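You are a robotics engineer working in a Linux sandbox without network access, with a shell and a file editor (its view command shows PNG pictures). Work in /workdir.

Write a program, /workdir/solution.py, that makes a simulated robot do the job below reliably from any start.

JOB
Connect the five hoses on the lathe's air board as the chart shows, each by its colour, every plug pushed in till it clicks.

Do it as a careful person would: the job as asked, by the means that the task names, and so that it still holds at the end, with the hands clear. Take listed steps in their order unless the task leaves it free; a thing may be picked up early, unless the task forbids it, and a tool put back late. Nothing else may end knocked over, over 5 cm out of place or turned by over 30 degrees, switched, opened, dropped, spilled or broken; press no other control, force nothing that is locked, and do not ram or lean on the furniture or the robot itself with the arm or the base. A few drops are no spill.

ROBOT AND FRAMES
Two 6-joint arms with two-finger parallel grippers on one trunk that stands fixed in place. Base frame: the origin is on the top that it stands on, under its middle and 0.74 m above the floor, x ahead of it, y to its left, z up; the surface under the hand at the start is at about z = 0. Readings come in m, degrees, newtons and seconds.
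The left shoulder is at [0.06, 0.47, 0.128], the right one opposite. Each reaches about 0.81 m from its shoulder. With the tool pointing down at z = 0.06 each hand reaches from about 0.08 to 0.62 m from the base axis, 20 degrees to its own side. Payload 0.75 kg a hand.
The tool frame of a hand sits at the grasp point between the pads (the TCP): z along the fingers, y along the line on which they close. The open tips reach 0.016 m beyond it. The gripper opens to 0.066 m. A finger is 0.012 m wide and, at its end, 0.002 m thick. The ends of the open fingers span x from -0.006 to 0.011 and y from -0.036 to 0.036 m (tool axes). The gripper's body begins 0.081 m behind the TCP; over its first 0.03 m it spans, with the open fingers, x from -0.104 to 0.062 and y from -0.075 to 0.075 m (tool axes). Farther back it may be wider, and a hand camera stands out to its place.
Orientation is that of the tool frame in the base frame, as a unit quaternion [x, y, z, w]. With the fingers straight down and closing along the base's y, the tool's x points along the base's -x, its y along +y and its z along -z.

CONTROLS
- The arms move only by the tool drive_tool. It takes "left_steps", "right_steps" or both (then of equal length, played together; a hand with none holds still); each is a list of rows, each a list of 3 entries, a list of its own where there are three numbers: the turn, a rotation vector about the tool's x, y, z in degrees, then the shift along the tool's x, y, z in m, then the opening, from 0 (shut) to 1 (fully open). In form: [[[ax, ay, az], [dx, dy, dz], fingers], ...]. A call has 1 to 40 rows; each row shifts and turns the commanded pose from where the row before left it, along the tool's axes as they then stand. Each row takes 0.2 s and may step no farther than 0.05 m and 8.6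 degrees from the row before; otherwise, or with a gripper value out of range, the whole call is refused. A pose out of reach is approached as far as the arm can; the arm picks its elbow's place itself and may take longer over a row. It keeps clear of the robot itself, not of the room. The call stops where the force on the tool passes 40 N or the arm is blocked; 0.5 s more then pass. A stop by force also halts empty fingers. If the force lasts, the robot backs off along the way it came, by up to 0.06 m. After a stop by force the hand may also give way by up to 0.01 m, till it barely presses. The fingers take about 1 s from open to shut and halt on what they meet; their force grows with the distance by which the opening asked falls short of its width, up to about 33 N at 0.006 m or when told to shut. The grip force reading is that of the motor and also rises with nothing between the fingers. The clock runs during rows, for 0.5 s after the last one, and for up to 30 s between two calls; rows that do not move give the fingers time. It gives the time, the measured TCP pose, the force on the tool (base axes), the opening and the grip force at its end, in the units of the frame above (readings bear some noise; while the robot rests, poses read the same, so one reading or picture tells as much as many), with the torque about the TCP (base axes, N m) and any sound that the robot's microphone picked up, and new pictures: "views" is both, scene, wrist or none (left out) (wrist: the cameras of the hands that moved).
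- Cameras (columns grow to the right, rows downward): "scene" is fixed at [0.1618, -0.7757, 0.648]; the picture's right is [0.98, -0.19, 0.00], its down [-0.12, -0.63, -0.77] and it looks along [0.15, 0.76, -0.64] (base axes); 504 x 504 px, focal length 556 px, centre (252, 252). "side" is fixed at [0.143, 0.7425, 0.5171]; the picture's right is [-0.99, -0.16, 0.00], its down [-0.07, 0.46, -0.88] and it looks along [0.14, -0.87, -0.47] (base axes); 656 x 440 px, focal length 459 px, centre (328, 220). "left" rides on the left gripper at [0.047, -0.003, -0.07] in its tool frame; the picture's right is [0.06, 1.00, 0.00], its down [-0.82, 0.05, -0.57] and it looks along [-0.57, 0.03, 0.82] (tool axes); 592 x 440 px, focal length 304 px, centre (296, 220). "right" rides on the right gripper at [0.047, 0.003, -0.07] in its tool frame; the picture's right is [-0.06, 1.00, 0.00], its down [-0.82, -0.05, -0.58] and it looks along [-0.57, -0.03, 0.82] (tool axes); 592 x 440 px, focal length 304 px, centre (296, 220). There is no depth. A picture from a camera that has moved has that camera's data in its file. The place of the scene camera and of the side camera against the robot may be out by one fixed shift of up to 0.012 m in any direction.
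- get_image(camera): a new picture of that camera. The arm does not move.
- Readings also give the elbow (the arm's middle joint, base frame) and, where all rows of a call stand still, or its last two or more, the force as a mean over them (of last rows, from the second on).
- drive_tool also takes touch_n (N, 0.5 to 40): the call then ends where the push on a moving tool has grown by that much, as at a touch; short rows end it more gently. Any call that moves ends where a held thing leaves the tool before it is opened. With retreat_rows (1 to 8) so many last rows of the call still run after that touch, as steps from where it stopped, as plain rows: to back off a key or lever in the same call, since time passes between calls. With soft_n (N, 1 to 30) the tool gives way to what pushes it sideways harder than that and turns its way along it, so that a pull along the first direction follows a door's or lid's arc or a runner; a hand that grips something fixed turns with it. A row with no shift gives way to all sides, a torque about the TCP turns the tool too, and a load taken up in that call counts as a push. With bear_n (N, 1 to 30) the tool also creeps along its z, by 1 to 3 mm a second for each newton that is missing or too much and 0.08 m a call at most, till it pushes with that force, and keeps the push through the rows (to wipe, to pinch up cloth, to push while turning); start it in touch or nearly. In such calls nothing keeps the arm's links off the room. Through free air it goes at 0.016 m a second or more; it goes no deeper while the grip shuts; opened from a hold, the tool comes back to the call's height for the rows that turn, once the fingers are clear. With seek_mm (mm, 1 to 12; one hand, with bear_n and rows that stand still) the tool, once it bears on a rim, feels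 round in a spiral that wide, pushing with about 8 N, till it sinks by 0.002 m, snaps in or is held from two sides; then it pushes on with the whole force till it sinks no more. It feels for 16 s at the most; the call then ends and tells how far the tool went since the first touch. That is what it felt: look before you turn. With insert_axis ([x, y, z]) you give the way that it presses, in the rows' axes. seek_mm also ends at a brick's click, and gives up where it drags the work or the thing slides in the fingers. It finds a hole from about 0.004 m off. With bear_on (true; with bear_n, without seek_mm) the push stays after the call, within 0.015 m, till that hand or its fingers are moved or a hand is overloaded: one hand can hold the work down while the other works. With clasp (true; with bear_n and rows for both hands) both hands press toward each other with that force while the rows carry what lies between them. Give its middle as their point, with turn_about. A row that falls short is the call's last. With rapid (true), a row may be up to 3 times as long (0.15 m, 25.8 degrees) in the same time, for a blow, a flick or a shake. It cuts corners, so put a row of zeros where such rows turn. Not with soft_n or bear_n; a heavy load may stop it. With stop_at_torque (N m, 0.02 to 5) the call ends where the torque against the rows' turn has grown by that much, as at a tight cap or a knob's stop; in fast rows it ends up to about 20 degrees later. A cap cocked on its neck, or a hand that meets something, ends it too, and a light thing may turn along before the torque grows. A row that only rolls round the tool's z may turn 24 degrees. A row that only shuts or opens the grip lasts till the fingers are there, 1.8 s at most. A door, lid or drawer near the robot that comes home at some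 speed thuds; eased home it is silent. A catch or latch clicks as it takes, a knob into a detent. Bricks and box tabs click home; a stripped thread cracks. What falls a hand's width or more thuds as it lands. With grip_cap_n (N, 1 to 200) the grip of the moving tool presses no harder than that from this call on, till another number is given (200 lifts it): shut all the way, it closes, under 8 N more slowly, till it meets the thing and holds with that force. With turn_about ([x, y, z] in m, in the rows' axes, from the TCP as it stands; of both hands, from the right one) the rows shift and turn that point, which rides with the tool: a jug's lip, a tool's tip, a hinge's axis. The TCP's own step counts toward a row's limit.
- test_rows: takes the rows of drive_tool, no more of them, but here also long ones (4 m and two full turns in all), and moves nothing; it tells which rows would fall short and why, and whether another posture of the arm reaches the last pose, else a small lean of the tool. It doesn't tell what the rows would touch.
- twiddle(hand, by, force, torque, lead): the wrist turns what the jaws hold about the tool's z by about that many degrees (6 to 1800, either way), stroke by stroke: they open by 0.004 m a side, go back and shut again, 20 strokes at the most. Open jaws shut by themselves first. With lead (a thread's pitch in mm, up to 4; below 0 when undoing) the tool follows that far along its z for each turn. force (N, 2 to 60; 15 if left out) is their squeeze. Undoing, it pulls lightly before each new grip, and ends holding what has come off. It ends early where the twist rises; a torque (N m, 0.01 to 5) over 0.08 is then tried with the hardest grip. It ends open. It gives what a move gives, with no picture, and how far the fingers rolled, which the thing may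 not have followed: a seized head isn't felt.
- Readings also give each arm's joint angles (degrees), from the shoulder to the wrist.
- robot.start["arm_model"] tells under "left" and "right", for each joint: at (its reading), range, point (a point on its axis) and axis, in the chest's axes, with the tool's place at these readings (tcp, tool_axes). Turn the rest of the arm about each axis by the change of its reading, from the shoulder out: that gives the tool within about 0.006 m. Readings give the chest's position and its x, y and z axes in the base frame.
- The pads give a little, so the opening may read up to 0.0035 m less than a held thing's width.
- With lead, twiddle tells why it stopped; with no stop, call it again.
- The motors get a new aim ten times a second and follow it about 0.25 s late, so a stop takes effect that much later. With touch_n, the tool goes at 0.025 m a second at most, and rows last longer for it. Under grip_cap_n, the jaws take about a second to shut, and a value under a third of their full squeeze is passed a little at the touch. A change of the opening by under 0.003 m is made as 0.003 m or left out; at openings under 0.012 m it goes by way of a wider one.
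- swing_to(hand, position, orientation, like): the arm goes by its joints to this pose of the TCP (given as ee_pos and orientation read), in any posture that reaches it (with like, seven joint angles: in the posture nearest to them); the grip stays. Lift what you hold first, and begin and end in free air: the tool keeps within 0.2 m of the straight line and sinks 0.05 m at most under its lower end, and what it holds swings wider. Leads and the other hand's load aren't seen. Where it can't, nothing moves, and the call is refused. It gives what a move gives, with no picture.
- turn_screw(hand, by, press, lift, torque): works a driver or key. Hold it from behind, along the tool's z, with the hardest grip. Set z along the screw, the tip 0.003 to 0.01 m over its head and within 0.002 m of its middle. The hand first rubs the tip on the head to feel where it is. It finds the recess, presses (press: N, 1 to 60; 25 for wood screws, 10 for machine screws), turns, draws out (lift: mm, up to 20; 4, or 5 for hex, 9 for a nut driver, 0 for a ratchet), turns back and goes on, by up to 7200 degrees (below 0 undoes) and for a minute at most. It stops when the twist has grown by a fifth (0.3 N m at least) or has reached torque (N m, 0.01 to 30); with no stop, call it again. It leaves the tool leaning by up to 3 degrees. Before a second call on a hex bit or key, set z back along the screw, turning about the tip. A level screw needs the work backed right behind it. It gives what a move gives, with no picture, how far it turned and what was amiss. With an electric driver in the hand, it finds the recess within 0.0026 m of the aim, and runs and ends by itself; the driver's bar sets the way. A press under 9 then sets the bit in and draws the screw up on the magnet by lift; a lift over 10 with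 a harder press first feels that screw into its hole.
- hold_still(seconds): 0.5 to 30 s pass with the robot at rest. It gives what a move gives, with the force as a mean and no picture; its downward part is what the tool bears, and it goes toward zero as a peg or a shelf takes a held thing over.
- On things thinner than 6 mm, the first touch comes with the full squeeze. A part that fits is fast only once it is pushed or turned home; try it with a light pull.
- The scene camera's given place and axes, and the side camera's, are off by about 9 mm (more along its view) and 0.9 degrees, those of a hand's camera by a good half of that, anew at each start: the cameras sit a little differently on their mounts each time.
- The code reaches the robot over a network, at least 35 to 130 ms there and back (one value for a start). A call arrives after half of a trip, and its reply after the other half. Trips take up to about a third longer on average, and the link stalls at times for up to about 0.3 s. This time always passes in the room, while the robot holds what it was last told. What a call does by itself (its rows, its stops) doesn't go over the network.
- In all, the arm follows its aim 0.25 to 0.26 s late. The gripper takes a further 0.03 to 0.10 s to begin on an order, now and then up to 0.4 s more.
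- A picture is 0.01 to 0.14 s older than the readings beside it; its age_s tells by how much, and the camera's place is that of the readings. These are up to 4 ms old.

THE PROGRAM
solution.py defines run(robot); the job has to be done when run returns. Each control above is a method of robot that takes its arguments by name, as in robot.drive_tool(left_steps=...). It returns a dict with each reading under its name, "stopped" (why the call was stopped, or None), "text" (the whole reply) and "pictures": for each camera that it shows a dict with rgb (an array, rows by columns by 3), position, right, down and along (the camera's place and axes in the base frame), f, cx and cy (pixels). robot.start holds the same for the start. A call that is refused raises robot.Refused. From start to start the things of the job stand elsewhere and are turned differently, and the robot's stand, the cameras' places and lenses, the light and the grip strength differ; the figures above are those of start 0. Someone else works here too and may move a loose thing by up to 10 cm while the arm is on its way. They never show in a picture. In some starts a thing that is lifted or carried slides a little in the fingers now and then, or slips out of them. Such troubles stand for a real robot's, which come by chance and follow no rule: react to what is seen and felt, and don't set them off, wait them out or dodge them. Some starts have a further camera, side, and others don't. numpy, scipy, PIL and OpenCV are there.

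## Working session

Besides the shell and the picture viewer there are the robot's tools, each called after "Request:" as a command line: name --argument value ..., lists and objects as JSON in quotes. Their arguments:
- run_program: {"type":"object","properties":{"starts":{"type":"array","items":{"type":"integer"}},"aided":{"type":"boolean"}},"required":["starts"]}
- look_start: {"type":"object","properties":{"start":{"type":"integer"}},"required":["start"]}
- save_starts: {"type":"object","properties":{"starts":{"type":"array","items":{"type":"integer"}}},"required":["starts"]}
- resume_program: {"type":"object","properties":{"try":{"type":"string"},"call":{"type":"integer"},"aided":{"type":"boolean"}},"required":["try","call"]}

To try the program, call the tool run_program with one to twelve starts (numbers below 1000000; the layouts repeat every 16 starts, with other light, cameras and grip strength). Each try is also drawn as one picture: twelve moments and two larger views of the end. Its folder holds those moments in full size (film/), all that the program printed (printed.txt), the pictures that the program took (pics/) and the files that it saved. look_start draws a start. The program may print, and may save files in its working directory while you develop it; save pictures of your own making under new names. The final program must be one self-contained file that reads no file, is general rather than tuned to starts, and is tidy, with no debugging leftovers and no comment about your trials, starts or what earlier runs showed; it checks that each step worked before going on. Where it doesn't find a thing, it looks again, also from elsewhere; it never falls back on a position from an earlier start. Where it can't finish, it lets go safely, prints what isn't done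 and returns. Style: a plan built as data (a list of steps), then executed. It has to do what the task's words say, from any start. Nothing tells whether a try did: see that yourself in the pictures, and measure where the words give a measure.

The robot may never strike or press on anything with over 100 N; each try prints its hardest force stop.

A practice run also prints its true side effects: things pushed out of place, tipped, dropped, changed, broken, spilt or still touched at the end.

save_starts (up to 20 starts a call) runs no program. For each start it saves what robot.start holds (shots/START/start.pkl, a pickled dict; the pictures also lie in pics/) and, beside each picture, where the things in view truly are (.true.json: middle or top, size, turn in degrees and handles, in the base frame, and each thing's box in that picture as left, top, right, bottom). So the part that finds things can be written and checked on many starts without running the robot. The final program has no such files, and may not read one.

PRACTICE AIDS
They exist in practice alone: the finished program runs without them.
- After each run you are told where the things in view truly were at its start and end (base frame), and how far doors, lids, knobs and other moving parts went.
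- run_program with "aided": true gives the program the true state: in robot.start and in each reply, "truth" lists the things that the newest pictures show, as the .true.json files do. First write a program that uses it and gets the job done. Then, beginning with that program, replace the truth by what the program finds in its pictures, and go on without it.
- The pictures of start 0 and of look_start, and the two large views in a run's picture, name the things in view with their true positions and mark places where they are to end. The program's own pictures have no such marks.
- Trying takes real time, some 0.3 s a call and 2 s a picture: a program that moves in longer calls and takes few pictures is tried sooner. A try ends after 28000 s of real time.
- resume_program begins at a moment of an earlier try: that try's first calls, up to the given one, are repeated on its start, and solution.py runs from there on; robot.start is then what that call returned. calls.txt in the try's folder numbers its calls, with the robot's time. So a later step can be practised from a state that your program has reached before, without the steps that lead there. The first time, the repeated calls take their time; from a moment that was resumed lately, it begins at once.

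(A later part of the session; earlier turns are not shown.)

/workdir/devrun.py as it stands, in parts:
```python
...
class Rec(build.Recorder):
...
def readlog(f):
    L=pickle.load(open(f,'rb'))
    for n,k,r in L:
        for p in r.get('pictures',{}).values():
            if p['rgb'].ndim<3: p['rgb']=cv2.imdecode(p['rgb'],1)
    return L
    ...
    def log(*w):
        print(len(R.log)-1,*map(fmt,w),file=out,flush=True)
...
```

```bash
cd /workdir && cat src/g_plan.py; for f in build.py devrun.py ed.py rep.py st.py show.py capture.py exp4.py; do echo "#### $f"; cat $f; done
```

```text
# ---------------------------------------------------------------- choosing what to do

HELD_AT = np.array([0.0, 0.0, 0.012])  # where the sleeve is held, in the tool frame
TILTS = np.array([20, 12, 28, 35]) * DEG
LEANS = np.array([0, 10, -10, 20, -20, 28, -28]) * DEG
SHIFT_TILTS = np.array([0, -15, -30, 15, 40]) * DEG
SHIFT_LEANS = np.r_[LEANS, 35 * DEG, -35 * DEG]
LOOK_DISTANCE = 0.032  # from a plug's tip to its port when both are looked at
LOOP_REACH = 0.18  # how far a connected hose stands out from the board
LAY_YAWS = np.arange(-60, 61, 7.5) * DEG
COLOUR_OF = {port: colour for colour, ports in CHART.items() for port in ports}


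@dataclass(eq=False)
class Task:
    """A port, the arm that serves it, and how that arm takes and holds the plug."""
    arm: Arm
    port: str
    plug: Plug = None  # where the plug lies; None if it is in the port
    tilt: float = TILTS[0]
    lean: float = 0.0
    port_lean: float = 0.0
    lay_yaw: float = None  # the way in which a first end's hose is laid out behind it
    only_shift: bool = False  # the plug is just moved to where it can be taken properly
    cost: float = 0.0
    held: Plug = None  # the plug in the tool frame

    @property
    def colour(self):
        return COLOUR_OF[self.port]


def other_port(port):
    return next(name for name in CHART[COLOUR_OF[port]] if name != port)


def grasp_pose(plug, tilt, lean):
    rotation = attitude(plug.yaw, tilt, lean)
    return make_pose(plug.centre - 0.002 * plug.axis - rotation @ HELD_AT, rotation)


def as_grasped(colour, tilt):
    axis = attitude(0, tilt).T @ X
    return Plug(colour, HELD_AT + 0.002 * axis, axis)


def port_pose(board, port, held, lean, distance):
    """The tool pose that has a held plug on a port's axis, its tip at a distance from the face."""
    rotation = attitude(0, TILTS[0], lean)
    rotation = turn_onto(rotation @ held.axis, X) @ rotation
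    return board @ make_pose(PORT_POINTS[port] - distance * X - rotation @ held.tip, rotation)


def hanging_pose(board, port, tilt, yaw):
    """The tool pose, high before a port, in which the hose hangs straight behind its plug."""
    return board @ make_pose(PORT_Y[port] * Y - 0.21 * heading(yaw) + 0.28 * Z, attitude(yaw, tilt))


def opening_for(room):
    return np.clip(2 * room - 0.008, 0.020, 0.032)


def strain(arm, poses):
    """A cost for working near the limits of an arm; infinite beyond them."""
    margin = min(arm.margin(pose) for pose in poses)
    return np.inf if margin < 3 * DEG else ramp(margin, 20 * DEG, 0) ** 2


def grasp_cost(bench, arm, plug, tilt, lean):
    pose = grasp_pose(plug, tilt, lean)
    if not bench.fits(pose, 0.028):
        return np.inf
    return strain(arm, [pose, shifted(pose, 0.09 * Z)]) + (lean / (20 * DEG)) ** 2 + abs(tilt - TILTS[0]) / (25 * DEG)


def port_task(board, arm, port, tilt=TILTS[0]):
    """How an arm best serves a port."""
    def cost(lean):
        seated, before = (port_pose(board, port, as_grasped("", tilt), lean, distance)
                          for distance in (-SEAT_DEPTH, LOOK_DISTANCE))
        return strain(arm, [seated, shifted(before, 0.06 * Z)]) + 0.5 * (lean / (20 * DEG)) ** 2

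    lean = min(LEANS[:5], key=cost)
    return Task(arm, port, tilt=tilt, port_lean=lean, cost=cost(lean))


def cheapest(tasks):
    return min((task for task in tasks if task.cost < np.inf), key=lambda task: task.cost, default=None)


def ways_to_connect(bench, arms, plug, port, second_end):
    """Tasks that take a lying plug to a port; a second end should bend its hose into a plain U."""
    for arm, tilt in itertools.product(arms, TILTS):
        task = port_task(bench.board, arm, port, tilt)
        if task.cost < np.inf:
            cost, task.lean = min((grasp_cost(bench, arm, plug, tilt, lean), lean) for lean in LEANS)
            task.plug, task.cost = plug, task.cost + cost
            if second_end:
                seated = port_pose(bench.board, port, as_grasped("", tilt), task.port_lean, 0)
                swing = arm.angles(seated)[0] - arm.angles(grasp_pose(plug, tilt, task.lean))[0]
                clockwise = plug.yaw % (2 * np.pi) + swing < np.pi
                task.cost += 2.5 * (clockwise != (PORT_Y[port] > PORT_Y[other_port(port)]))
            yield task


def ways_to_shift(bench, arms, plug, port):
    """Tasks that take a plug in whatever way there is room for, to lay it down in the open."""
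    for arm, tilt, lean in itertools.product(arms, SHIFT_TILTS, SHIFT_LEANS):
        cost = 2 + grasp_cost(bench, arm, plug, tilt, lean) - 0.7 * abs(tilt - TILTS[0]) / (25 * DEG)
        yield Task(arm, port, plug, tilt, lean, only_shift=True, cost=cost)


def laying_costs(bench, arms, port):
    """For each way of laying a hose out from a port, how hard its other end will be to connect."""
    costs = []
    for yaw in LAY_YAWS:
        way = -heading(yaw)
        end = Plug(COLOUR_OF[port], PORT_Y[port] * Y + (HOSE_LENGTH + 0.045) * way, way).moved(bench.board)
        end.centre[2] = SLEEVE_RADIUS
        task = cheapest(ways_to_connect(bench, arms, end, other_port(port), True))
        costs.append(min(task.cost if task else 6, 6) + 0.5 * (bench.room(end, 0.025) < 0.025))
    return ndimage.gaussian_filter1d(costs, 1.2, mode="nearest") + (LAY_YAWS / (45 * DEG)) ** 2


def plan_laying(bench, task, costs):
    poses = (hanging_pose(bench.board, task.port, task.tilt, yaw) for yaw in LAY_YAWS)
    if not task.only_shift:
        costs = costs + [min(strain(task.arm, [pose]), 5) for pose in poses]
    task.lay_yaw = LAY_YAWS[costs.argmin()]
    task.cost += costs.min()


def covered(bench, plug, colours):
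    """Whether a plug lies under the loop that one of these hoses makes once it is connected."""
    x, y, _ = apply(np.linalg.inv(bench.board), plug.centre)
    return x > -LOOP_REACH and any(PORT_Y[CHART[colour][1]] - 0.03 < y < PORT_Y[CHART[colour][0]] + 0.03
                                   for colour in colours if colour != plug.colour)


def order_cost(bench, colour, looped):
    """Hoses that would end under the others' loops go first, and so do those near the board."""
    def buried(hose, colours):
        return sum(covered(bench, plug, colours) for plug in bench.loose(hose)) ** 2

    from_board = bench.board[0, 3] - np.mean([plug.centre[0] for plug in bench.loose(colour)])
    return 12 * min(from_board, LOOP_REACH) - 1.5 * buried(colour, CHART) \
        + sum(buried(other, looped | {colour}) for other in CHART.keys() - looped - {colour})


def lying_cost(bench, plug, looped):
    """A cost for a plug that is hard to get at or was not seen well."""
    return 2 * ramp(bench.room(plug), 0.02, 0.008) + (bench.room(plug, 0.035) < SLEEVE_RADIUS) \
        + 3 * ramp(plug.match, 0.58, GOOD_MATCH) + 3 * covered(bench, plug, looped)


def tasks_for(bench, arms, port, plugged, looped):
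    """All ways to get on with a port whose hose is not yet in both its ports.

    A hose that is in one port is finished first. If its loose end is out of reach,
    the other end is taken out again so that the hose can be laid out anew.
    """
    second_end = other_port(port) in plugged
    tasks = []
    if port in plugged:
        tasks = [replace(task, cost=task.cost - 3) for task in (port_task(bench.board, arm, port) for arm in arms)]
    else:
        for plug in bench.loose(COLOUR_OF[port]):
            ways = list(ways_to_connect(bench, arms, plug, port, second_end))
            if not second_end and not cheapest(ways):
                ways = ways_to_shift(bench, arms, plug, port)
            cost = lying_cost(bench, plug, looped) + (-10 if second_end else order_cost(bench, plug.colour, looped))
            tasks += [replace(task, cost=task.cost + cost) for task in ways]
    tasks = [task for task in tasks if task.cost < np.inf]
    if tasks and not second_end:
        costs = laying_costs(bench, arms, port)
        for task in tasks:
            plan_laying(bench, task, costs)
    return tasks


def choose_task(bench, arms, plugged, failures):
    """The best thing to do next, or None if no plug can be taken."""
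    looped = {colour for colour, ports in CHART.items() if plugged.issuperset(ports)}
    tasks = [task for port in PORT_Y if COLOUR_OF[port] not in looped
             for task in tasks_for(bench, arms, port, plugged, looped)]
    for task, failure in itertools.product(tasks, failures):
        task.cost += 3 * (task.colour == failure.colour and same_start(task, failure))
    return cheapest(tasks)


def same_start(task, other):
    if task.plug is None or other.plug is None:
        return task.plug is other.plug
    return np.linalg.norm(task.plug.centre - other.plug.centre) < 0.02
#### build.py
import glob,sys
def source(parts=None):
    return ''.join(open(f).read() for f in sorted(glob.glob('/workdir/src/?_*.py')) if parts is None or f.split('/')[-1][0] in parts)
def load(parts=None):
    import types
    m=types.ModuleType('hose');sys.modules['hose']=m
    for f in sorted(glob.glob('/workdir/src/?_*.py')):
        if parts is None or f.split('/')[-1][0] in parts: exec(compile(open(f).read(),f,'exec'),m.__dict__)
    return m
class Recorder:
    """wraps the robot, keeps every call and reply"""
    def __init__(s,robot,replay=()):
        s.robot=robot;s.log=[];s.replay=list(replay)
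        s.start=s.replay.pop(0)[2] if s.replay else robot.start
        s.Refused=getattr(robot,'Refused',RuntimeError); s.log.append(('start',{},s.start))
    def __getattr__(s,name):
        def call(**k):
            if s.replay: n,_,r=s.replay.pop(0); assert n==name,(n,name)
            else: r=getattr(s.robot,name)(**k)
            s.log.append((name,k,r));return r
        return call
    def save(s):
        import pickle;pickle.dump(s.log,open('log.pkl','wb'))
#### devrun.py
"""dev wrapper: runs the src parts with logging and a recorder"""
import build,numpy as np,traceback,pickle,cv2,os
def fmt(w):
    if isinstance(w,np.ndarray) and w.dtype.kind=='f':
        return '('+' '.join('%.1f'%x for x in (w*1000 if np.abs(w).max()<=1.001 else w))+')'
    if isinstance(w,(float,np.floating)): return '%.4f'%w if abs(w)<.1 else '%.2f'%w
    if isinstance(w,(list,tuple,set)): return '['+' '.join(map(fmt,w))+']'
    return str(w)
class Rec(build.Recorder):
    def save(s):
        out=[]
        for n,k,r in s.log:
            r=dict(r);r.pop('text',None)
            r['pictures']={c:{**p,'rgb':cv2.imencode('.png',p['rgb'])[1]} for c,p in r.get('pictures',{}).items() if c in('left','right')}
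            out.append((n,k,r))
        pickle.dump(out,open('log.pkl','wb'))
def readlog(f):
    L=pickle.load(open(f,'rb'))
    for n,k,r in L:
        for p in r.get('pictures',{}).values():
            if p['rgb'].ndim<3: p['rgb']=cv2.imdecode(p['rgb'],1)
    return L
def go(robot,replay=(),main=None):
    H=build.load();R=Rec(robot,replay);out=open('o.txt','w')
    open('src.py','w').write(build.source())
    def log(*w):
        print(len(R.log)-1,*map(fmt,w),file=out,flush=True)
    H.log=log
    try: (main or (lambda H,R:H.run(R)))(H,R)
    except Exception: traceback.print_exc(file=out);out.flush();raise
    finally: R.save()
#### ed.py
def sub(f,*pairs):
    s=open('/workdir/src/'+f).read()
    for a,b in zip(pairs[::2],pairs[1::2]):
        assert s.count(a)==1,(f,s.count(a),a);s=s.replace(a,b)
    open('/workdir/src/'+f,'w').write(s)
def between(f,a,b,new):
    s=open('/workdir/src/'+f).read();i=s.index(a);j=s.index(b,i) if b else len(s)
    open('/workdir/src/'+f,'w').write(s[:i]+new+s[j:])
#### rep.py
"""summary of runs: python3 rep.py 015"""
import sys,glob,re,os
for d in sorted(x for a in sys.argv[1:] for x in glob.glob(f'/workdir/runs/{a}*')):
    if not os.path.exists(d+'/o.txt'): continue
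    T=open(d+'/o.txt').read().split('\n');o=[];ver=False
    for l in T:
        w=l.split()
        if len(w)<2: continue
        if w[1]=='task': ver=False;o.append(f'|{w[0]}:'+'*'*('shift' in l)+'U'*('(0.0 0.0 0.0)' in l)+f'{w[2][0]}{w[3]}'+(f'/{float(w[8]):.0f}' if float(w[8]) else '')+' ')
        elif w[1]=='in': o.append('i')
        elif w[1]=='wiggled': o.append('w')
        elif w[1]=='pushed': o.append('P')
        elif w[1]=='depth': o.append(' %.1f'%(float(w[3])*1000)+'?'*(float(w[4])<.42))
        elif w[1]=='SETBACK': o.append(' !'+' '.join(w[2:])[:75]+' ')
        elif w[1] in('STOP',): o.append('S')
        elif w[1]=='verify': o.append((f'|{w[0]}:V' if not ver else '')+(' STUCK '+w[2] if w[3]=='1' else ''));ver=True
        elif w[1] in('left',): o.append('|'+l[:70]+' ')
        elif not w[0].isdigit(): o.append('\n'+l)
    print(d.split('/')[-1],''.join(o))
#### st.py
import sys,glob,re,numpy as np
np.set_printoptions(precision=1,suppress=True,linewidth=200)
def vec(l,k=0): return np.array(list(map(float,re.findall(r'\(([^)]*)\)',l)[k].split())))
R=[]
for d in sorted(x for a in sys.argv[1:] for x in glob.glob(f'/workdir/runs/{a}*')):
    try:T=open(d+'/o.txt').read().split('\n')
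    except: continue
    for l in T:
        w=l.split()
        if len(w)<2: continue
        if w[1]=='task': arm,port=w[2:4];n=0
        elif w[1]=='near': near=vec(l)
        elif w[1]=='in': i=vec(l);ok=0
        elif w[1]=='pushed': ok=1
        elif w[1]=='seen': R.append((d[14:],arm,port,n,ok,near,i,vec(l),w[0]));n+=1
if __name__=='__main__':
  for arm in('left','right'):
    for ok in (1,0):
        S=[r for r in R if r[1]==arm and r[4]==ok]
        if not S: continue
        print(arm,ok,len(S),*[f'{n} {np.mean([r[k] for r in S],0)}+-{np.std([r[k] for r in S],0)}' for n,k in(('near',5),('in',6),('seen',7))])
  F=[r for r in R if r[3]==0];print('first try',np.mean([r[4] for r in F]),len(F))
#### show.py
"""python3 show.py run cols scale call[l|r][:x0,y0,x1,y1] ... -> v/t.png (pictures turned upright)"""
import sys,devrun,cv2,numpy as np,mont,glob
def pics(L,spec):
    crop=None
    if ':' in spec: spec,c=spec.split(':');crop=list(map(int,c.split(',')))
    side={'l':['left'],'r':['right']}.get(spec[-1],['left','right']);i=int(spec.rstrip('lr'))
    out=[]
    for s in side:
        p=L[i][2]['pictures'].get(s)
        if p is None: continue
        im=np.ascontiguousarray(p['rgb'][::-1,::-1,::-1])
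        if crop: im=np.ascontiguousarray(im[crop[1]:crop[3],crop[0]:crop[2]])
        out.append((f'{i}{s[0]}',im))
    return out
if __name__=='__main__':
    ims=[];sc=float(sys.argv[2]);L=None
    for a in sys.argv[3:]:
        if '_start' in a: L=devrun.readlog(f'/workdir/runs/{a}/log.pkl');continue
        for n,im in pics(L,a):
            im=cv2.resize(im,None,fx=sc,fy=sc,interpolation=cv2.INTER_AREA if sc<1 else cv2.INTER_CUBIC)
            cv2.putText(im,n,(4,16),0,.5,(255,0,255),1);ims.append(im)
    mont.mont(ims,'/workdir/v/t.png',int(sys.argv[1]),1.0)
#### capture.py
"""replay a run with its own source; keep, for every View that Job.view made, its call, pose, gain, mount, board, plugged"""
import sys,types,pickle,os,numpy as np,devrun,build
def replay(d,hook=None):
    m=types.ModuleType('hose');sys.modules['hose']=m
    exec(compile(open(f'/workdir/runs/{d}/src.py').read(),'src','exec'),m.__dict__)
    L=devrun.readlog(f'/workdir/runs/{d}/log.pkl');R=build.Recorder(None,L)
    if hook: hook(m,R)
    try: m.run(R)
    except AttributeError as e: print('ended',e)
    return m,R
def views(d):
    f=f'/workdir/runs/{d}/views.pkl'
    if not os.path.exists(f):
        out=[]
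        def hook(m,R):
            old=m.Job.view
            def view(s,arm,*a,**k):
                r=old(s,arm,*a,**k);v=r[0] if isinstance(r,tuple) else r
                fr=sys._getframe(1)
                while fr.f_code.co_name.startswith('<'): fr=fr.f_back
                t=fr.f_locals.get('task')
                g=lambda p:None if p is None else (p.colour,p.centre.copy(),p.axis.copy())
                out.append(dict(call=len(R.log)-1,arm=arm.name,pose=v.pose.copy(),gain=s.gains[arm],mount=s.calibration.mount(arm),board=s.board,plugged=set(s.plugged),
                    kind=fr.f_code.co_name,held=g(t.held) if t else None,plug=g(t.plug) if t else None,port=t.port if t else None,tool=s.tool(arm),gap=arm.gap))
                return r
            m.Job.view=view
        replay(d,hook);pickle.dump(out,open(f,'wb'))
    V=pickle.load(open(f,'rb'));L=devrun.readlog(f'/workdir/runs/{d}/log.pkl')
    for v in V:
        i=v['call']
        while v['arm'] not in L[i][2].get('pictures',{}): i-=1
        v['picture']=L[i][2]['pictures'][v['arm']];v['truth']=L[i][2].get('truth');v['run']=d
    return V
if __name__=='__main__':
    for d in sys.argv[1:]: print(d,len(views(d)))
#### exp4.py
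import numpy as np,cv2
class Done(Exception): pass
def main(H,R):
    job=H.Job(R);job.find_board()
    while len(job.plugged)<10:
        task,steps=job.next_plan();H.carry_out(job,task,steps)
    H.log('replayed',len(R.replay))
    def truth(task):
        d=job.look_at_port(task);y=job.calibration.port(task.port)[1]
        H.log('TRUTH',task.port,[t['centre'] for t in R.log[-1][2]['truth'] if t['name']==task.colour+' hose plug' and abs(t['centre'][1]-y)<.02]);return d or .01
    for port in ('OUT','TEST','OPEN','P'):
        task=H.cheapest(H.port_task(job.board,arm,port) for arm in job.arms);arm=task.arm
        depth=truth(task)
        held=H.as_grasped('',task.tilt);held.centre=held.centre+.019*held.axis-.004*H.Z
        behind=H.port_pose(job.board,port,held,task.port_lean,.003-depth);arm.opening=.026
        job.move({arm:[H.shifted(behind,-.03*behind[:3,2])]},stride=.02,look=False)
        job.move({arm:[behind]},stride=.008,look=False,free=False);job.drive.grip(arm,.0095)
        if port in('OUT','OPEN'):
            for f in (5,10,15,20,25,30,34,38):
                job.push(arm,H.port_pose(job.board,port,held,task.port_lean,-.012),[f,f])
                H.log('f',f,job.tool(arm)[:3,3],arm.force,arm.gap)
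        else:
            r=R.drive_tool(**{arm.name+'_steps':[job.drive.rest(arm)]*15},bear_n=28,insert_axis=held.axis.tolist(),**({'seek_mm':2} if port=='P' else {}))
            job.drive.read(r);arm.aim=arm.pose;H.log('bear',job.tool(arm)[:3,3],arm.force,r['stopped'],[l for l in r['text'].split('\n') if 'went' in l or 'sound' in l or 'click' in l])
        job.drive.relax(arm);job.release(task);truth(task)
```

```bash
cd /workdir && tail -40 runs/018*/o.txt; python3 - <<'E'
import devrun,numpy as np
np.set_printoptions(precision=1,suppress=True,linewidth=200)
L=devrun.readlog('/workdir/runs/017_start14/log.pkl')
for i,(n,k,r) in enumerate(L):
    if r.get('heard'): print(i,n,r['heard'],{a:(len(b) if isinstance(b,list) else b) for a,b in k.items()}, r['left_force'],r['right_force'],r['stopped'])
print([k for k in L[21][2].keys() if 'joints allow' not in k and 'stops so far' not in k])
E
head -40 runs/017_start14/o.txt
```

```text
215 near (-1.2 -0.2 1.2)
216 in (5.6 -0.2 1.7) (-19.6 -5.2 -3.1)
217 pushed (7.4 0.0 1.1) (-34.5 -11.3 -1.8)
218 held (-2.5 -0.2 12.2) (-960.3 9.7 278.8) 0.56 0.0135 []
218 seen (7.1 0.2 1.2)
221 depth B 0.0078 0.69 0.97 (0.0 -0.1 -0.2)
221 replayed 0
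223 depth OUT 0.0072 0.70 0.96 (0.0 -0.1 0.6)
223 TRUTH OUT [[0.41 0.23 0.0460]]
227 f 5 (386.4 226.8 53.6) (-13.0 7.3 0.1) 0.0095
228 f 10 (386.6 226.7 53.6) (-16.8 7.4 -0.1) 0.0095
229 f 15 (386.7 226.7 53.6) (-20.4 6.8 -0.9) 0.0095
230 f 20 (387.2 226.7 54.2) (-24.4 7.3 0.6) 0.0095
231 f 25 (387.9 227.0 54.2) (-27.6 7.9 -1.8) 0.0095
232 f 30 (391.1 228.2 55.1) (-26.0 4.3 -1.9) 0.0097
233 f 34 (391.7 228.1 55.9) (-30.8 6.1 -4.7) 0.0097
234 f 38 (391.8 227.9 55.7) (-34.0 5.4 -4.6) 0.0097
240 TRUTH OUT [[0.42 0.23 0.0460]]
241 depth TEST 0.0073 0.65 0.96 (0.0 0.1 0.4)
241 TRUTH TEST [[0.41 0.15 0.0460]]
245 bear (386.6 144.6 51.9) (-13.5 9.8 3.2) stopped in row 6 (left hand): the force on the tool passed its limit at 40 N (the readings are from after the stop); the commanded pose is now the measured one []
249 depth TEST 0.0065 0.65 0.96 (0.0 0.0 0.6)
249 TRUTH TEST [[0.41 0.15 0.0450]]
251 depth OPEN 0.0069 0.69 0.96 (0.0 -0.1 0.3)
251 TRUTH OPEN [[0.41 -0.35 0.0460]]
255 f 5 (385.4 -352.1 53.8) (-13.4 -4.7 -1.6) 0.0100
256 f 10 (385.8 -352.1 53.4) (-15.5 -4.0 0.7) 0.0100
257 f 15 (386.3 -352.4 53.3) (-19.8 -4.9 0.2) 0.0103
258 f 20 (386.8 -352.5 53.5) (-25.8 -6.4 -2.4) 0.0103
259 f 25 (387.4 -352.8 54.0) (-27.1 -3.8 -0.5) 0.0103
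260 f 30 (389.4 -352.6 55.0) (-29.8 -5.3 -3.6) 0.0103
261 f 34 (389.9 -352.9 55.1) (-33.1 -3.8 -5.6) 0.0103
262 f 38 (390.6 -352.7 55.2) (-35.8 -5.9 -6.4) 0.0103
266 depth OPEN 0.0113 0.61 0.80 (0.0 -0.2 1.8)
266 TRUTH OPEN [[0.42 -0.35 0.0470]]
267 depth P 0.0058 0.70 0.98 (0.0 0.2 -0.4)
267 TRUTH P [[0.41 -0.0960 0.0450]]
271 bear (387.8 -96.7 51.6) (-17.6 -9.6 0.9) stopped in row 15 (right hand): the force on the tool passed its limit at 40 N (the readings are from after the stop); the commanded pose is now the measured one [the right tool went since the first touch: [0.003, 0.0016, -0.0006]]
275 depth P 0.0075 0.74 0.98 (0.0 0.1 -0.3)
275 TRUTH P [[0.41 -0.0940 0.0450]]
21 drive_tool snap {'right_steps': 4, 'views': 'none'} [-0.9, 0.1, 0.6] [-24.8, -0.8, 0.4] None
111 drive_tool snap {'left_steps': 6, 'views': 'wrist'} [-5.8, 7.3, -7.3] [-0.4, -0.8, -1.6] None
188 drive_tool snap {'left_steps': 4, 'views': 'none'} [-26.5, -4.0, 0.6] [1.0, 0.5, 0.4] None
['stopped', 't', 'left_ee_pos', 'left_orientation', 'left_force', 'left_torque', 'left_finger_gap', 'left_finger_force', 'left_joint angles', 'left_elbow', 'right_ee_pos', 'right_orientation', 'right_force', 'right_torque', 'right_finger_gap', 'right_finger_force', 'right_joint angles', 'right_elbow', 'chest position', 'chest axes', 'heard', 'truth', 'pictures']
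8 bench [[white (365.9 125.9 7.5) 91 0.75 0.0291] [red (242.0 -106.8 7.5) 91 0.73 0.0300] [blue (74.0 217.0 7.1) 108 0.72 0.0300] [red (240.4 -443.2 7.1) -88 0.72 0.0300] [yellow (396.7 -29.7 7.7) -88 0.70 0.0191] [yellow (410.3 307.8 7.5) 85 0.67 0.0300] [green (332.3 -443.7 7.3) -107 0.67 0.0300] [blue (184.9 -99.1 6.8) -71 0.64 0.0300]]
8 task right OPEN (332.3 -443.7 7.3) 20.00 0.0000 0.0000 1.53 -22.50 
9 hover 0.0016 (330.5 -442.6 8.6) (-244.7 -969.5 10.6) 0.65 0.0300
10 close (329.8 -443.7 8.0) (-249.4 -968.0 27.1) 0.62
11 down (0.5 1.1 1.6) (2.3 0.8 4.5)
13 held (-1.3 -0.2 11.8) (-963.1 -6.9 269.1) 0.62 0.0136 [OPEN]
14 held (-1.5 -0.2 12.2) (-966.6 2.5 256.4) 0.64 0.0136 [OPEN]
14 align 0.0023
15 near (-13.8 1.1 0.9)
16 near (-6.1 0.1 1.3)
17 near (-4.5 0.1 0.4)
18 in (-3.3 -0.1 0.4) (-37.2 -6.7 1.9)
20 wiggled (3.0 0.2 2.7) (-18.2 -4.3 -1.0)
21 pushed (8.8 0.2 2.3) (-24.8 -0.8 0.4)
22 held (-0.6 -0.1 11.3) (-971.9 12.4 235.3) 0.50 0.0136 [CLOSE]
22 seen (9.8 0.1 3.3)
25 depth OPEN 0.0107 0.60 0.82 (0.0 -0.1 1.6)
28 bench [[white (367.7 123.4 7.8) 84 0.76 0.0292] [white (329.2 -210.4 7.4) -96 0.75 0.0300] [blue (74.3 218.5 7.1) 111 0.73 0.0300] [red (220.7 -441.9 7.4) -90 0.72 0.0300] [red (215.8 -105.0 8.1) 94 0.72 0.0088] [green (229.1 -133.5 8.1) 94 0.70 0.0090] [yellow (398.3 -27.3 8.0) -86 0.69 0.0300] [yellow (410.7 309.8 8.0) 86 0.68 0.0300] [blue (185.2 -97.6 7.5) -71 0.63 0.0227]]
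28 task right B (229.1 -133.5 8.1) 20.00 0.0000 0.0000 -7.17 None 
29 hover 0.0008 (229.2 -133.0 8.1) (-52.1 998.5 19.5) 0.69 0.0112
30 close (228.9 -132.8 7.6) (-56.2 998.0 27.3) 0.67
31 down (1.1 1.4 4.8) (-0.4 -6.3 26.3)
33 held (2.0 -0.1 15.9) (-943.9 23.0 329.5) 0.62 0.0136 [B]
34 held (2.0 -0.1 16.0) (-944.2 21.7 328.7) 0.61 0.0136 [B]
34 align 0.0018
35 near (-12.9 0.9 1.1)
36 near (-6.6 -0.3 0.8)
37 near (-4.4 -0.2 1.1)
38 in (3.8 0.1 2.2) (-15.2 -1.2 -1.0)
39 pushed (7.3 0.3 1.8) (-32.4 -9.5 -0.4)
40 held (1.9 -0.3 16.7) (-945.2 8.8 326.3) 0.54 0.0136 [CLOSE P A]
40 seen (8.1 0.2 1.3)
43 depth B 0.0088 0.67 0.96 (0.0 0.2 0.1)
46 bench [[white (368.0 123.4 7.6) 85 0.75 0.0290] [red (215.1 -101.0 7.4) 96 0.73 0.0223] [blue (74.4 219.0 7.3) 110 0.73 0.0300] [red (216.8 -438.2 7.2) -92 0.72 0.0300] [yellow (397.4 -25.6 8.7) -88 0.69 0.0300] [yellow (411.3 310.3 7.9) 85 0.67 0.0300] [blue (184.2 -96.7 7.0) -70 0.63 0.0225] [white (328.6 -211.0 5.9) -99 0.53 0.0008]]
46 task right P (368.0 123.4 7.6) 28.00 -20.00 0.0000 -2.60 7.50 
47 hover 0.0029 (368.2 125.8 6.7) (95.2 995.5 0.5) 0.49 0.0300
48 close (368.7 127.1 6.7) (96.2 995.4 -4.4) 0.59
49 down (0.9 -0.7 2.1) (-3.0 -5.0 8.2)
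51 held (0.3 -0.2 15.7) (-906.3 15.7 422.3) 0.59 0.0136 [GAUGE SUPPLY CLOSE]
52 held (-0.0 -0.2 16.7) (-912.7 22.3 408.1) 0.56 0.0136 [P]
```

```bash
cd /workdir && cp -r src src_017 && ls runs | tail -8 && python3 show.py 3 2.2 018_start0 223l:190,60,400,260 240l:190,60,400,260 251r:190,60,400,260 266r:190,60,400,260 017_start14 25r:190,60,400,260 43r:190,60,400,260
```

```text
015_start14
015_start2
016_start14
017_start0
017_start10
017_start14
017_start2
018_start0
```

View /workdir/v/t.png

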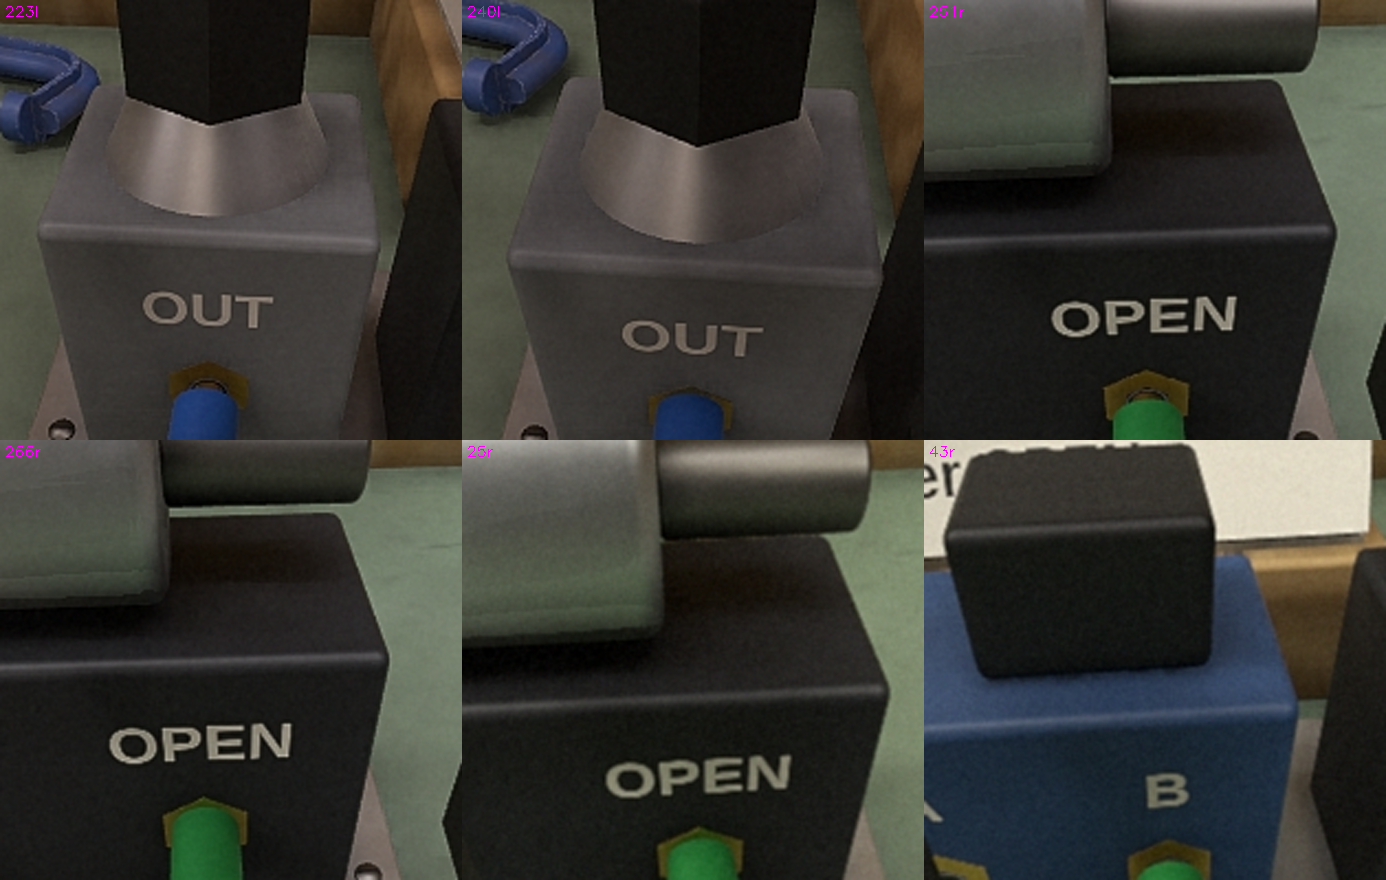

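```bash
cd /workdir && python3 rep.py 017_start2 017_start10; ls runs/017_start2 runs/017_start2/film; grep -E "task|bench|SETBACK" runs/017_start2/o.txt | cut -c1-330 | head -70
```

```text
017_start10 |8:*rP/28 |18:rP iP 7.9|37:rVALVE iP 7.0|56:rOPEN  !the arm stopped short: right hand out of reach, approached as far as the ar |63:lTEST iP 7.2|85:lGAUGE iP 6.9|103:lOUT iP 8.9|124:lSUPPLY iP 7.6|145:rCLOSE iP 7.5|166:rA iP 7.8|184:rOPEN  !the arm stopped short: right hand out of reach, approached as far as the ar |191:rOPEN iP 7.8|210:rB iP 8.3|225:V 8.8 6.9 7.7 6.8 6.5 7.6 7.7 6.9 7.4|237 left [] 
017_start2 |8:rCLOSE iP 8.8|33:UrCLOSE  8.5iP 8.6|53:rA  !the fingers did not close on the red sleeve |62:rA  !the fingers did not close on the red sleeve |71:rA  !the fingers did not close on the red sleeve |87:UrCLOSE  8.3iP 7.5|108:rA iP 8.5|127:rP/-28  !the fingers did not close on the white sleeve |136:rOPEN iP 9.8|157:rB/28  !the arm stopped short: right hand out of reach, approached as far as the ar |164:rB/28  !the arm stopped short: right hand out of reach, approached as far as the ar |178:UrOPEN  9.6iwP 11.0|200:rB  !the fingers did not close on the green sleeve |209:rB  !the fingers did not close on the green sleeve |218:rB  !the fingers did not close on the green sleeve |235:UrOPEN  10.9 !the arm stopped short: stopped in row 6 (right hand): the force on the tool  7.9? 10.6? 6.9?|250:rP/10 iP 8.3|275:UrP  8.3iP 8.6|302:UrP  8.6iP 7.8|330:UrP  7.6iP 8.4|360:UrP  8.3iwP 7.0|392:UrP  6.8iP 7.9|423:UrP  8.1iP 9.7|450:UrP  9.9 !the arm stopped short: stopped in row 5 (right hand): the force on the tool  6.6|463:rVALVE iP 8.0|484:lTEST iP 9.5|503:lGAUGE/20  !the yellow plug is no longer where it was seen |509:lGAUGE/10  !the yellow plug is no longer where it was seen |515:lGAUGE/10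  !the yellow plug is no longer where it was seen |528:UlTEST  9.5iP 8.0|548:lGAUGE iwP 13.1|568:rOPEN iP 8.6|586:rB  !the fingers did not close on the green sleeve |602:UrOPEN |603 left [P SUPPLY GAUGE CLOSE B VALVE TEST OUT A] 
runs/017_start2:
calls.txt
film
film.png
log.pkl
o.txt
pics
printed.txt
solution.py
src.py

runs/017_start2/film:
00_0s.png
01_47s.png
02_97s.png
03_146s.png
04_240s.png
05_337s.png
06_526s.png
07_735s.png
08_969s.png
09_1143s.png
10_1335s.png
11_1532s.png
8 bench [[red (202.4 -352.4 7.7) -91 0.77 0.0075] [white (253.8 -242.1 7.7) -96 0.76 0.0300] [white (287.7 91.8 7.2) 85 0.75 0.0300] [red (198.4 -15.8 7.5) 85 0.74 0.0300] [blue (79.6 -35.8 7.2) -82 0.73 0.0300] [yellow (248.7 -15.6 7.9) -85 0.71 0.0208] [green (184.1 -445.3 7.2) -90 0.70 0.0300] [yellow (225.9 320.1 8.1) 93 0.6
8 task right CLOSE (198.4 -15.8 7.5) 20.00 0.0000 0.0000 -3.33 -15.00 
26 bench [[red (131.6 -381.5 7.9) -56 0.76 0.0300] [white (286.9 92.7 7.2) 85 0.74 0.0300] [white (253.0 -240.9 6.7) -94 0.74 0.0300] [blue (79.3 -35.2 7.0) -84 0.74 0.0300] [green (170.0 -431.6 6.9) -89 0.72 0.0300] [yellow (248.7 -15.4 7.5) -85 0.71 0.0208] [yellow (223.7 320.5 8.5) 94 0.69 0.0300] [green (202.8 -95.9 7.4) 80 
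33 bench [[white (252.9 -242.2 7.1) -95 0.78 0.0019] [red (131.7 -381.5 7.5) -57 0.77 0.0300] [blue (79.1 -35.3 6.8) -85 0.75 0.0300] [white (286.2 92.8 7.6) 85 0.75 0.0300] [yellow (223.8 320.3 8.1) 94 0.71 0.0300] [yellow (248.3 -13.7 7.6) -89 0.71 0.0192] [green (202.6 -97.5 8.4) 78 0.71 0.0300] [green (169.7 -432.0 7.1) -91 
33 task right CLOSE (0.0 0.0 0.0) 20.00 0.0000 0.0000 -2.86 -15.00 
53 bench [[white (253.2 -241.6 7.3) -96 0.76 0.0300] [white (286.4 92.5 7.4) 86 0.75 0.0300] [red (-20.1 -305.1 7.3) -171 0.74 0.0300] [blue (79.4 -35.7 7.5) -84 0.72 0.0300] [green (170.0 -431.5 7.7) -89 0.72 0.0300] [yellow (248.5 -13.9 7.7) -89 0.72 0.0190] [green (202.8 -95.9 7.1) 81 0.69 0.0300] [yellow (223.5 320.5 7.7) 94
53 task right A (-20.1 -305.1 7.3) 20.00 0.0000 0.0000 -10.00 None 
57 SETBACK the fingers did not close on the red sleeve
62 bench [[white (253.3 -241.5 7.2) -96 0.79 0.0300] [white (286.5 92.6 7.0) 86 0.76 0.0300] [red (-19.6 -304.5 7.4) -171 0.74 0.0300] [blue (79.3 -35.9 7.4) -81 0.73 0.0300] [green (170.2 -431.7 7.1) -89 0.72 0.0300] [yellow (247.9 -15.0 8.2) -85 0.71 0.0196] [green (202.7 -96.1 7.7) 81 0.70 0.0300] [yellow (223.4 320.7 7.9) 93
62 task right A (-19.6 -304.5 7.4) 20.00 0.0000 0.0000 -7.00 None 
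66 SETBACK the fingers did not close on the red sleeve
71 bench [[white (252.8 -241.6 7.5) -96 0.76 0.0300] [red (-19.8 -304.1 7.5) -172 0.74 0.0300] [white (285.9 93.0 7.5) 84 0.74 0.0300] [blue (79.5 -36.2 7.7) -85 0.73 0.0300] [green (170.3 -431.7 7.1) -89 0.71 0.0300] [yellow (248.0 -14.4 7.1) -90 0.70 0.0195] [yellow (223.5 320.9 7.6) 94 0.69 0.0300] [green (202.8 -95.9 7.3) 81
71 task right A (-19.8 -304.1 7.5) 20.00 0.0000 0.0000 -4.00 None 
75 SETBACK the fingers did not close on the red sleeve
80 bench [[white (252.7 -241.5 7.8) -96 0.75 0.0300] [white (286.0 93.0 7.6) 84 0.75 0.0300] [red (-19.9 -304.0 7.2) -172 0.74 0.0300] [blue (79.2 -35.3 7.0) -84 0.74 0.0300] [green (170.3 -431.5 7.8) -88 0.71 0.0300] [yellow (247.9 -15.1 7.8) -85 0.71 0.0195] [green (202.6 -95.7 7.2) 81 0.69 0.0300] [yellow (223.2 320.8 7.9) 94
87 bench [[white (253.1 -241.4 7.4) -95 0.78 0.0104] [blue (79.1 -35.4 6.9) -84 0.75 0.0300] [white (285.5 93.0 8.0) 84 0.75 0.0300] [red (-19.8 -303.9 7.5) -172 0.74 0.0300] [green (170.2 -431.5 7.1) -89 0.73 0.0300] [green (202.7 -97.5 8.7) 79 0.71 0.0300] [yellow (223.3 320.8 7.5) 94 0.71 0.0300] [yellow (248.5 -15.8 7.1) -85
87 task right CLOSE (0.0 0.0 0.0) 20.00 0.0000 0.0000 -2.81 -15.00 
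108 bench [[white (252.7 -241.9 8.1) -96 0.78 0.0300] [white (286.5 92.7 7.4) 85 0.75 0.0300] [red (-22.8 -267.1 7.5) 177 0.75 0.0300] [blue (79.4 -36.5 7.7) -85 0.74 0.0300] [green (170.0 -432.0 6.9) -89 0.71 0.0300] [yellow (248.6 -15.8 7.5) -85 0.71 0.0210] [green (202.5 -96.3 7.5) 82 0.69 0.0300] [yellow (223.5 320.5 8.0) 94
108 task right A (-22.8 -267.1 7.5) 20.00 0.0000 0.0000 -10.00 None 
127 bench [[white (253.2 -241.5 7.4) -96 0.79 0.0300] [white (286.5 92.5 7.3) 86 0.75 0.0300] [green (170.6 -432.0 7.1) -89 0.72 0.0300] [blue (79.2 -35.7 7.4) -83 0.71 0.0300] [yellow (248.1 -15.2 7.8) -84 0.71 0.0193] [yellow (223.8 320.6 7.6) 94 0.69 0.0300] [green (202.6 -96.0 7.4) 81 0.69 0.0300] [blue (42.6 298.3 7.2) 94 0
127 task right P (286.5 92.5 7.3) 20.00 -28.00 0.0000 -1.06 22.50 
131 SETBACK the fingers did not close on the white sleeve
136 bench [[white (255.4 -241.7 7.6) -95 0.78 0.0300] [white (290.7 92.3 7.4) 84 0.76 0.0300] [green (170.4 -431.8 7.5) -89 0.72 0.0300] [blue (78.9 -34.9 6.7) -82 0.72 0.0300] [yellow (248.3 -13.7 7.4) -89 0.71 0.0216] [yellow (223.7 320.8 7.6) 94 0.70 0.0300] [green (202.6 -95.7 7.5) 80 0.69 0.0300] [blue (42.9 298.0 7.8) 95 0
136 task right OPEN (202.6 -95.7 7.5) 20.00 0.0000 0.0000 1.52 -22.50 
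157 bench [[white (255.5 -241.8 7.4) -96 0.78 0.0300] [white (290.6 92.3 7.5) 84 0.74 0.0300] [blue (79.1 -34.6 6.8) -83 0.72 0.0300] [yellow (248.4 -15.7 7.3) -85 0.71 0.0212] [yellow (223.5 320.7 7.9) 94 0.69 0.0300] [green (-20.0 -359.8 6.9) 179 0.67 0.0300] [blue (43.1 298.7 7.0) 95 0.67 0.0300]]
157 task right B (-20.0 -359.8 6.9) 20.00 28.00 0.0000 -8.04 None 
159 SETBACK the arm stopped short: right hand out of reach, approached as far as the arm can
164 bench [[white (255.5 -241.7 7.4) -96 0.79 0.0300] [white (290.2 92.1 7.7) 84 0.75 0.0300] [blue (79.1 -35.8 7.6) -82 0.74 0.0300] [yellow (248.1 -15.3 8.1) -85 0.71 0.0214] [yellow (223.5 320.6 8.0) 94 0.69 0.0300] [blue (42.9 298.4 6.8) 93 0.65 0.0300] [green (-19.6 -360.3 7.4) -179 0.65 0.0300]]
164 task right B (-19.6 -360.3 7.4) 20.00 28.00 0.0000 -5.04 None 
166 SETBACK the arm stopped short: right hand out of reach, approached as far as the arm can
171 bench [[white (255.7 -241.9 7.2) -96 0.80 0.0300] [white (290.2 92.2 7.8) 83 0.75 0.0300] [blue (79.0 -36.3 7.4) -82 0.74 0.0300] [yellow (248.5 -13.9 7.4) -89 0.71 0.0214] [yellow (223.2 320.4 8.1) 94 0.69 0.0300] [green (-19.2 -360.9 7.1) 180 0.67 0.0300] [blue (43.2 298.4 7.0) 93 0.66 0.0300]]
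178 bench [[white (255.2 -242.4 7.2) -96 0.79 0.0020] [white (290.5 92.1 7.6) 85 0.75 0.0300] [blue (79.8 -36.1 7.5) -84 0.74 0.0300] [yellow (223.5 321.2 6.9) 94 0.71 0.0300] [yellow (248.4 -14.3 7.5) -89 0.71 0.0214] [green (-19.9 -359.2 7.3) 179 0.67 0.0300] [blue (42.7 298.1 7.3) 94 0.66 0.0300]]
178 task right OPEN (0.0 0.0 0.0) 20.00 0.0000 0.0000 -2.72 -22.50 
200 bench [[white (255.7 -241.9 7.3) -95 0.79 0.0300] [white (290.3 92.3 7.9) 85 0.74 0.0300] [blue (79.2 -36.5 7.9) -83 0.73 0.0300] [yellow (248.1 -15.4 8.0) -85 0.71 0.0214] [yellow (223.0 320.4 8.2) 94 0.69 0.0300] [green (-12.4 -292.4 6.8) 163 0.67 0.0300] [blue (42.7 298.3 7.4) 94 0.67 0.0300]]
200 task right B (-12.4 -292.4 6.8) 20.00 0.0000 0.0000 -10.00 None 
204 SETBACK the fingers did not close on the green sleeve
209 bench [[white (255.6 -241.8 7.5) -95 0.79 0.0300] [white (290.5 92.1 7.5) 84 0.75 0.0300] [blue (78.8 -35.6 7.5) -82 0.73 0.0300] [yellow (247.9 -14.8 7.6) -90 0.71 0.0221] [yellow (223.5 320.5 7.9) 93 0.69 0.0300] [blue (43.1 298.1 7.5) 94 0.67 0.0300] [green (-12.1 -292.3 7.6) 163 0.67 0.0300]]
209 task right B (-12.1 -292.3 7.6) 20.00 0.0000 0.0000 -7.00 None 
213 SETBACK the fingers did not close on the green sleeve
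218 bench [[white (255.6 -241.8 7.2) -96 0.79 0.0300] [white (290.3 92.2 7.6) 83 0.75 0.0300] [blue (79.1 -35.8 7.5) -82 0.73 0.0300] [yellow (248.1 -15.5 7.8) -85 0.71 0.0214] [yellow (223.0 320.6 7.9) 96 0.69 0.0300] [blue (42.7 298.2 7.5) 94 0.68 0.0300] [green (-12.1 -291.9 7.3) 163 0.66 0.0300]]
218 task right B (-12.1 -291.9 7.3) 20.00 0.0000 0.0000 -4.00 None 
223 SETBACK the fingers did not close on the green sleeve
228 bench [[white (255.3 -242.0 7.6) -96 0.78 0.0300] [white (290.3 92.4 7.6) 85 0.75 0.0300] [blue (79.3 -35.1 6.9) -84 0.74 0.0300] [yellow (247.9 -15.0 7.6) -90 0.71 0.0221] [yellow (223.3 320.6 8.0) 94 0.69 0.0300] [green (-11.9 -290.8 6.9) 162 0.67 0.0300] [blue (42.3 298.3 7.3) 95 0.65 0.0300]]
235 bench [[white (255.8 -241.8 7.2) -95 0.79 0.0025] [white (290.4 92.2 7.4) 84 0.76 0.0300] [blue (79.1 -35.4 7.1) -85 0.75 0.0300] [yellow (223.0 320.8 7.4) 94 0.71 0.0300] [yellow (247.9 -15.2 8.0) -85 0.71 0.0213] [blue (42.2 298.0 7.1) 95 0.66 0.0300] [green (-12.1 -290.8 7.4) 162 0.66 0.0300]]
235 task right OPEN (0.0 0.0 0.0) 20.00 0.0000 0.0000 -2.68 -22.50 
241 SETBACK the arm stopped short: stopped in row 6 (right hand): the force on the tool passed its limit at 40 N (the readings are from after the stop); the commanded pose is now the measured one
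250 bench [[white (255.4 -241.7 7.2) -95 0.79 0.0300] [white (290.4 91.8 7.3) 84 0.76 0.0300] [blue (79.4 -36.6 8.2) -84 0.73 0.0300] [yellow (248.2 -15.8 7.4) -85 0.71 0.0213] [yellow (223.3 320.6 7.6) 94 0.69 0.0300] [green (201.8 -348.1 9.1) -5 0.66 0.0300] [blue (42.3 298.0 7.5) 94 0.65 0.0300]]
250 task right P (255.4 -241.7 7.2) 12.00 10.00 0.0000 0.89 22.50 
268 bench [[white (210.1 -240.8 7.9) -34 0.79 0.0092] [blue (78.4 -34.9 6.7) -82 0.72 0.0300] [yellow (247.5 -14.7 8.7) -85 0.70 0.0300] [green (202.0 -348.3 8.7) -5 0.70 0.0300] [yellow (223.1 320.6 7.9) 93 0.69 0.0300] [blue (42.4 298.3 7.3) 94 0.67 0.0300]]
275 bench [[white (208.9 -241.8 8.3) -37 0.79 0.0054] [blue (78.9 -35.1 6.9) -84 0.75 0.0300] [yellow (222.9 320.4 7.7) 94 0.72 0.0300] [yellow (248.2 -13.8 7.3) -89 0.71 0.0300] [green (201.9 -348.2 8.6) -5 0.70 0.0300] [blue (42.2 298.4 7.1) 94 0.66 0.0300]]
275 task right P (0.0 0.0 0.0) 20.00 0.0000 0.0000 -2.67 22.50 
295 bench [[white (214.8 -247.2 7.5) -36 0.78 0.0075] [blue (79.2 -35.2 7.1) -84 0.74 0.0300] [yellow (248.1 -15.4 8.3) -81 0.71 0.0300] [green (202.1 -348.3 8.6) -5 0.69 0.0300] [yellow (222.9 320.7 8.0) 95 0.69 0.0300] [blue (42.4 298.1 7.4) 94 0.65 0.0300]]
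302 bench [[white (214.7 -248.0 7.2) -36 0.79 0.0040] [blue (79.0 -36.3 7.7) -85 0.75 0.0300] [yellow (223.0 320.3 8.1) 94 0.71 0.0300] [yellow (248.1 -15.6 7.3) -85 0.70 0.0300] [green (202.1 -348.3 8.6) -5 0.70 0.0300] [blue (42.0 298.5 7.3) 94 0.65 0.0300]]
302 task right P (0.0 0.0 0.0) 20.00 0.0000 0.0000 -2.67 22.50 
323 bench [[white (214.8 -247.3 6.9) -37 0.78 0.0076] [blue (79.1 -35.4 6.8) -85 0.74 0.0300] [yellow (247.8 -15.1 7.9) -85 0.70 0.0300] [green (202.0 -348.3 8.7) -5 0.69 0.0300] [yellow (223.2 320.8 7.6) 94 0.69 0.0300] [blue (41.8 298.3 7.2) 95 0.66 0.0300]]
330 bench [[white (213.7 -247.3 7.7) -36 0.80 0.0041] [blue (78.7 -35.2 7.1) -84 0.75 0.0300] [yellow (222.7 320.7 7.7) 95 0.72 0.0300] [yellow (248.1 -15.7 7.6) -85 0.70 0.0300] [green (202.1 -348.3 8.6) -6 0.69 0.0300] [blue (42.1 298.2 7.5) 94 0.66 0.0300]]
330 task right P (0.0 0.0 0.0) 20.00 0.0000 0.0000 -2.67 22.50 
353 bench [[white (214.4 -247.3 7.2) -38 0.78 0.0077] [blue (79.1 -35.3 6.9) -84 0.74 0.0300] [yellow (248.0 -13.6 7.6) -88 0.71 0.0300] [green (202.3 -348.5 8.1) -5 0.70 0.0300] [yellow (222.7 320.6 8.1) 93 0.69 0.0300] [blue (41.8 298.1 7.4) 95 0.65 0.0300]]
360 bench [[white (213.6 -247.7 7.7) -37 0.79 0.0040] [blue (79.5 -35.5 7.8) -86 0.74 0.0300] [yellow (222.7 320.4 8.0) 94 0.72 0.0300] [yellow (247.5 -14.9 7.8) -90 0.70 0.0300] [green (202.2 -348.4 8.2) -5 0.70 0.0300] [blue (41.7 298.3 7.5) 94 0.65 0.0300]]
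360 task right P (0.0 0.0 0.0) 20.00 0.0000 0.0000 -2.67 22.50 
385 bench [[white (213.3 -246.8 7.3) -38 0.77 0.0074] [blue (79.2 -35.4 7.1) -84 0.74 0.0300] [yellow (248.3 -15.8 7.2) -85 0.70 0.0300] [yellow (223.1 321.0 7.5) 95 0.69 0.0300] [green (202.1 -348.3 8.6) -5 0.69 0.0300] [blue (42.0 298.3 7.9) 94 0.66 0.0300]]
392 bench [[white (212.8 -247.4 7.7) -37 0.80 0.0038] [blue (79.0 -35.4 7.1) -85 0.75 0.0300] [yellow (222.5 320.9 7.5) 95 0.72 0.0300] [yellow (248.2 -13.4 7.4) -89 0.71 0.0300] [green (202.0 -348.2 8.4) -5 0.70 0.0300] [blue (42.3 298.1 7.5) 94 0.66 0.0300]]
392 task right P (0.0 0.0 0.0) 20.00 0.0000 0.0000 -2.67 22.50 
416 bench [[white (208.9 -239.7 7.7) -36 0.79 0.0094] [blue (78.9 -36.0 7.7) -84 0.73 0.0300] [yellow (248.2 -13.5 7.3) -88 0.71 0.0300] [green (202.0 -348.3 8.7) -5 0.70 0.0300] [yellow (222.9 321.1 7.4) 94 0.69 0.0300] [blue (41.8 298.6 7.3) 94 0.65 0.0300]]
423 bench [[white (209.3 -239.8 7.3) -36 0.80 0.0077] [blue (78.6 -35.8 6.7) -84 0.75 0.0300] [yellow (222.6 320.3 7.9) 94 0.72 0.0300] [yellow (247.6 -15.1 7.7) -90 0.70 0.0300] [green (202.3 -348.7 8.6) -5 0.70 0.0300] [blue (41.8 298.2 7.3) 95 0.65 0.0300]]
423 task right P (0.0 0.0 0.0) 20.00 0.0000 0.0000 -2.67 22.50 
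443 bench [[white (208.5 -239.8 8.0) -34 0.79 0.0091] [blue (78.7 -35.3 7.2) -82 0.73 0.0300] [yellow (247.9 -14.5 7.5) -90 0.71 0.0300] [green (202.1 -348.1 8.5) -5 0.70 0.0300] [yellow (222.6 320.8 7.6) 95 0.69 0.0300] [blue (41.8 298.8 7.2) 95 0.67 0.0300]]
450 bench [[white (207.9 -240.6 7.9) -35 0.79 0.0065] [blue (78.9 -35.5 7.1) -84 0.75 0.0300] [yellow (222.5 320.8 7.4) 94 0.71 0.0300] [yellow (247.6 -15.3 7.9) -85 0.70 0.0300] [green (202.1 -348.2 8.4) -5 0.70 0.0300] [blue (41.7 298.7 7.1) 95 0.67 0.0300]]
450 task right P (0.0 0.0 0.0) 20.00 0.0000 0.0000 -2.67 22.50 
456 SETBACK the arm stopped short: stopped in row 5 (right hand): the force on the tool passed its limit at 40 N (the readings are from after the stop); the commanded pose is now the measured one
```

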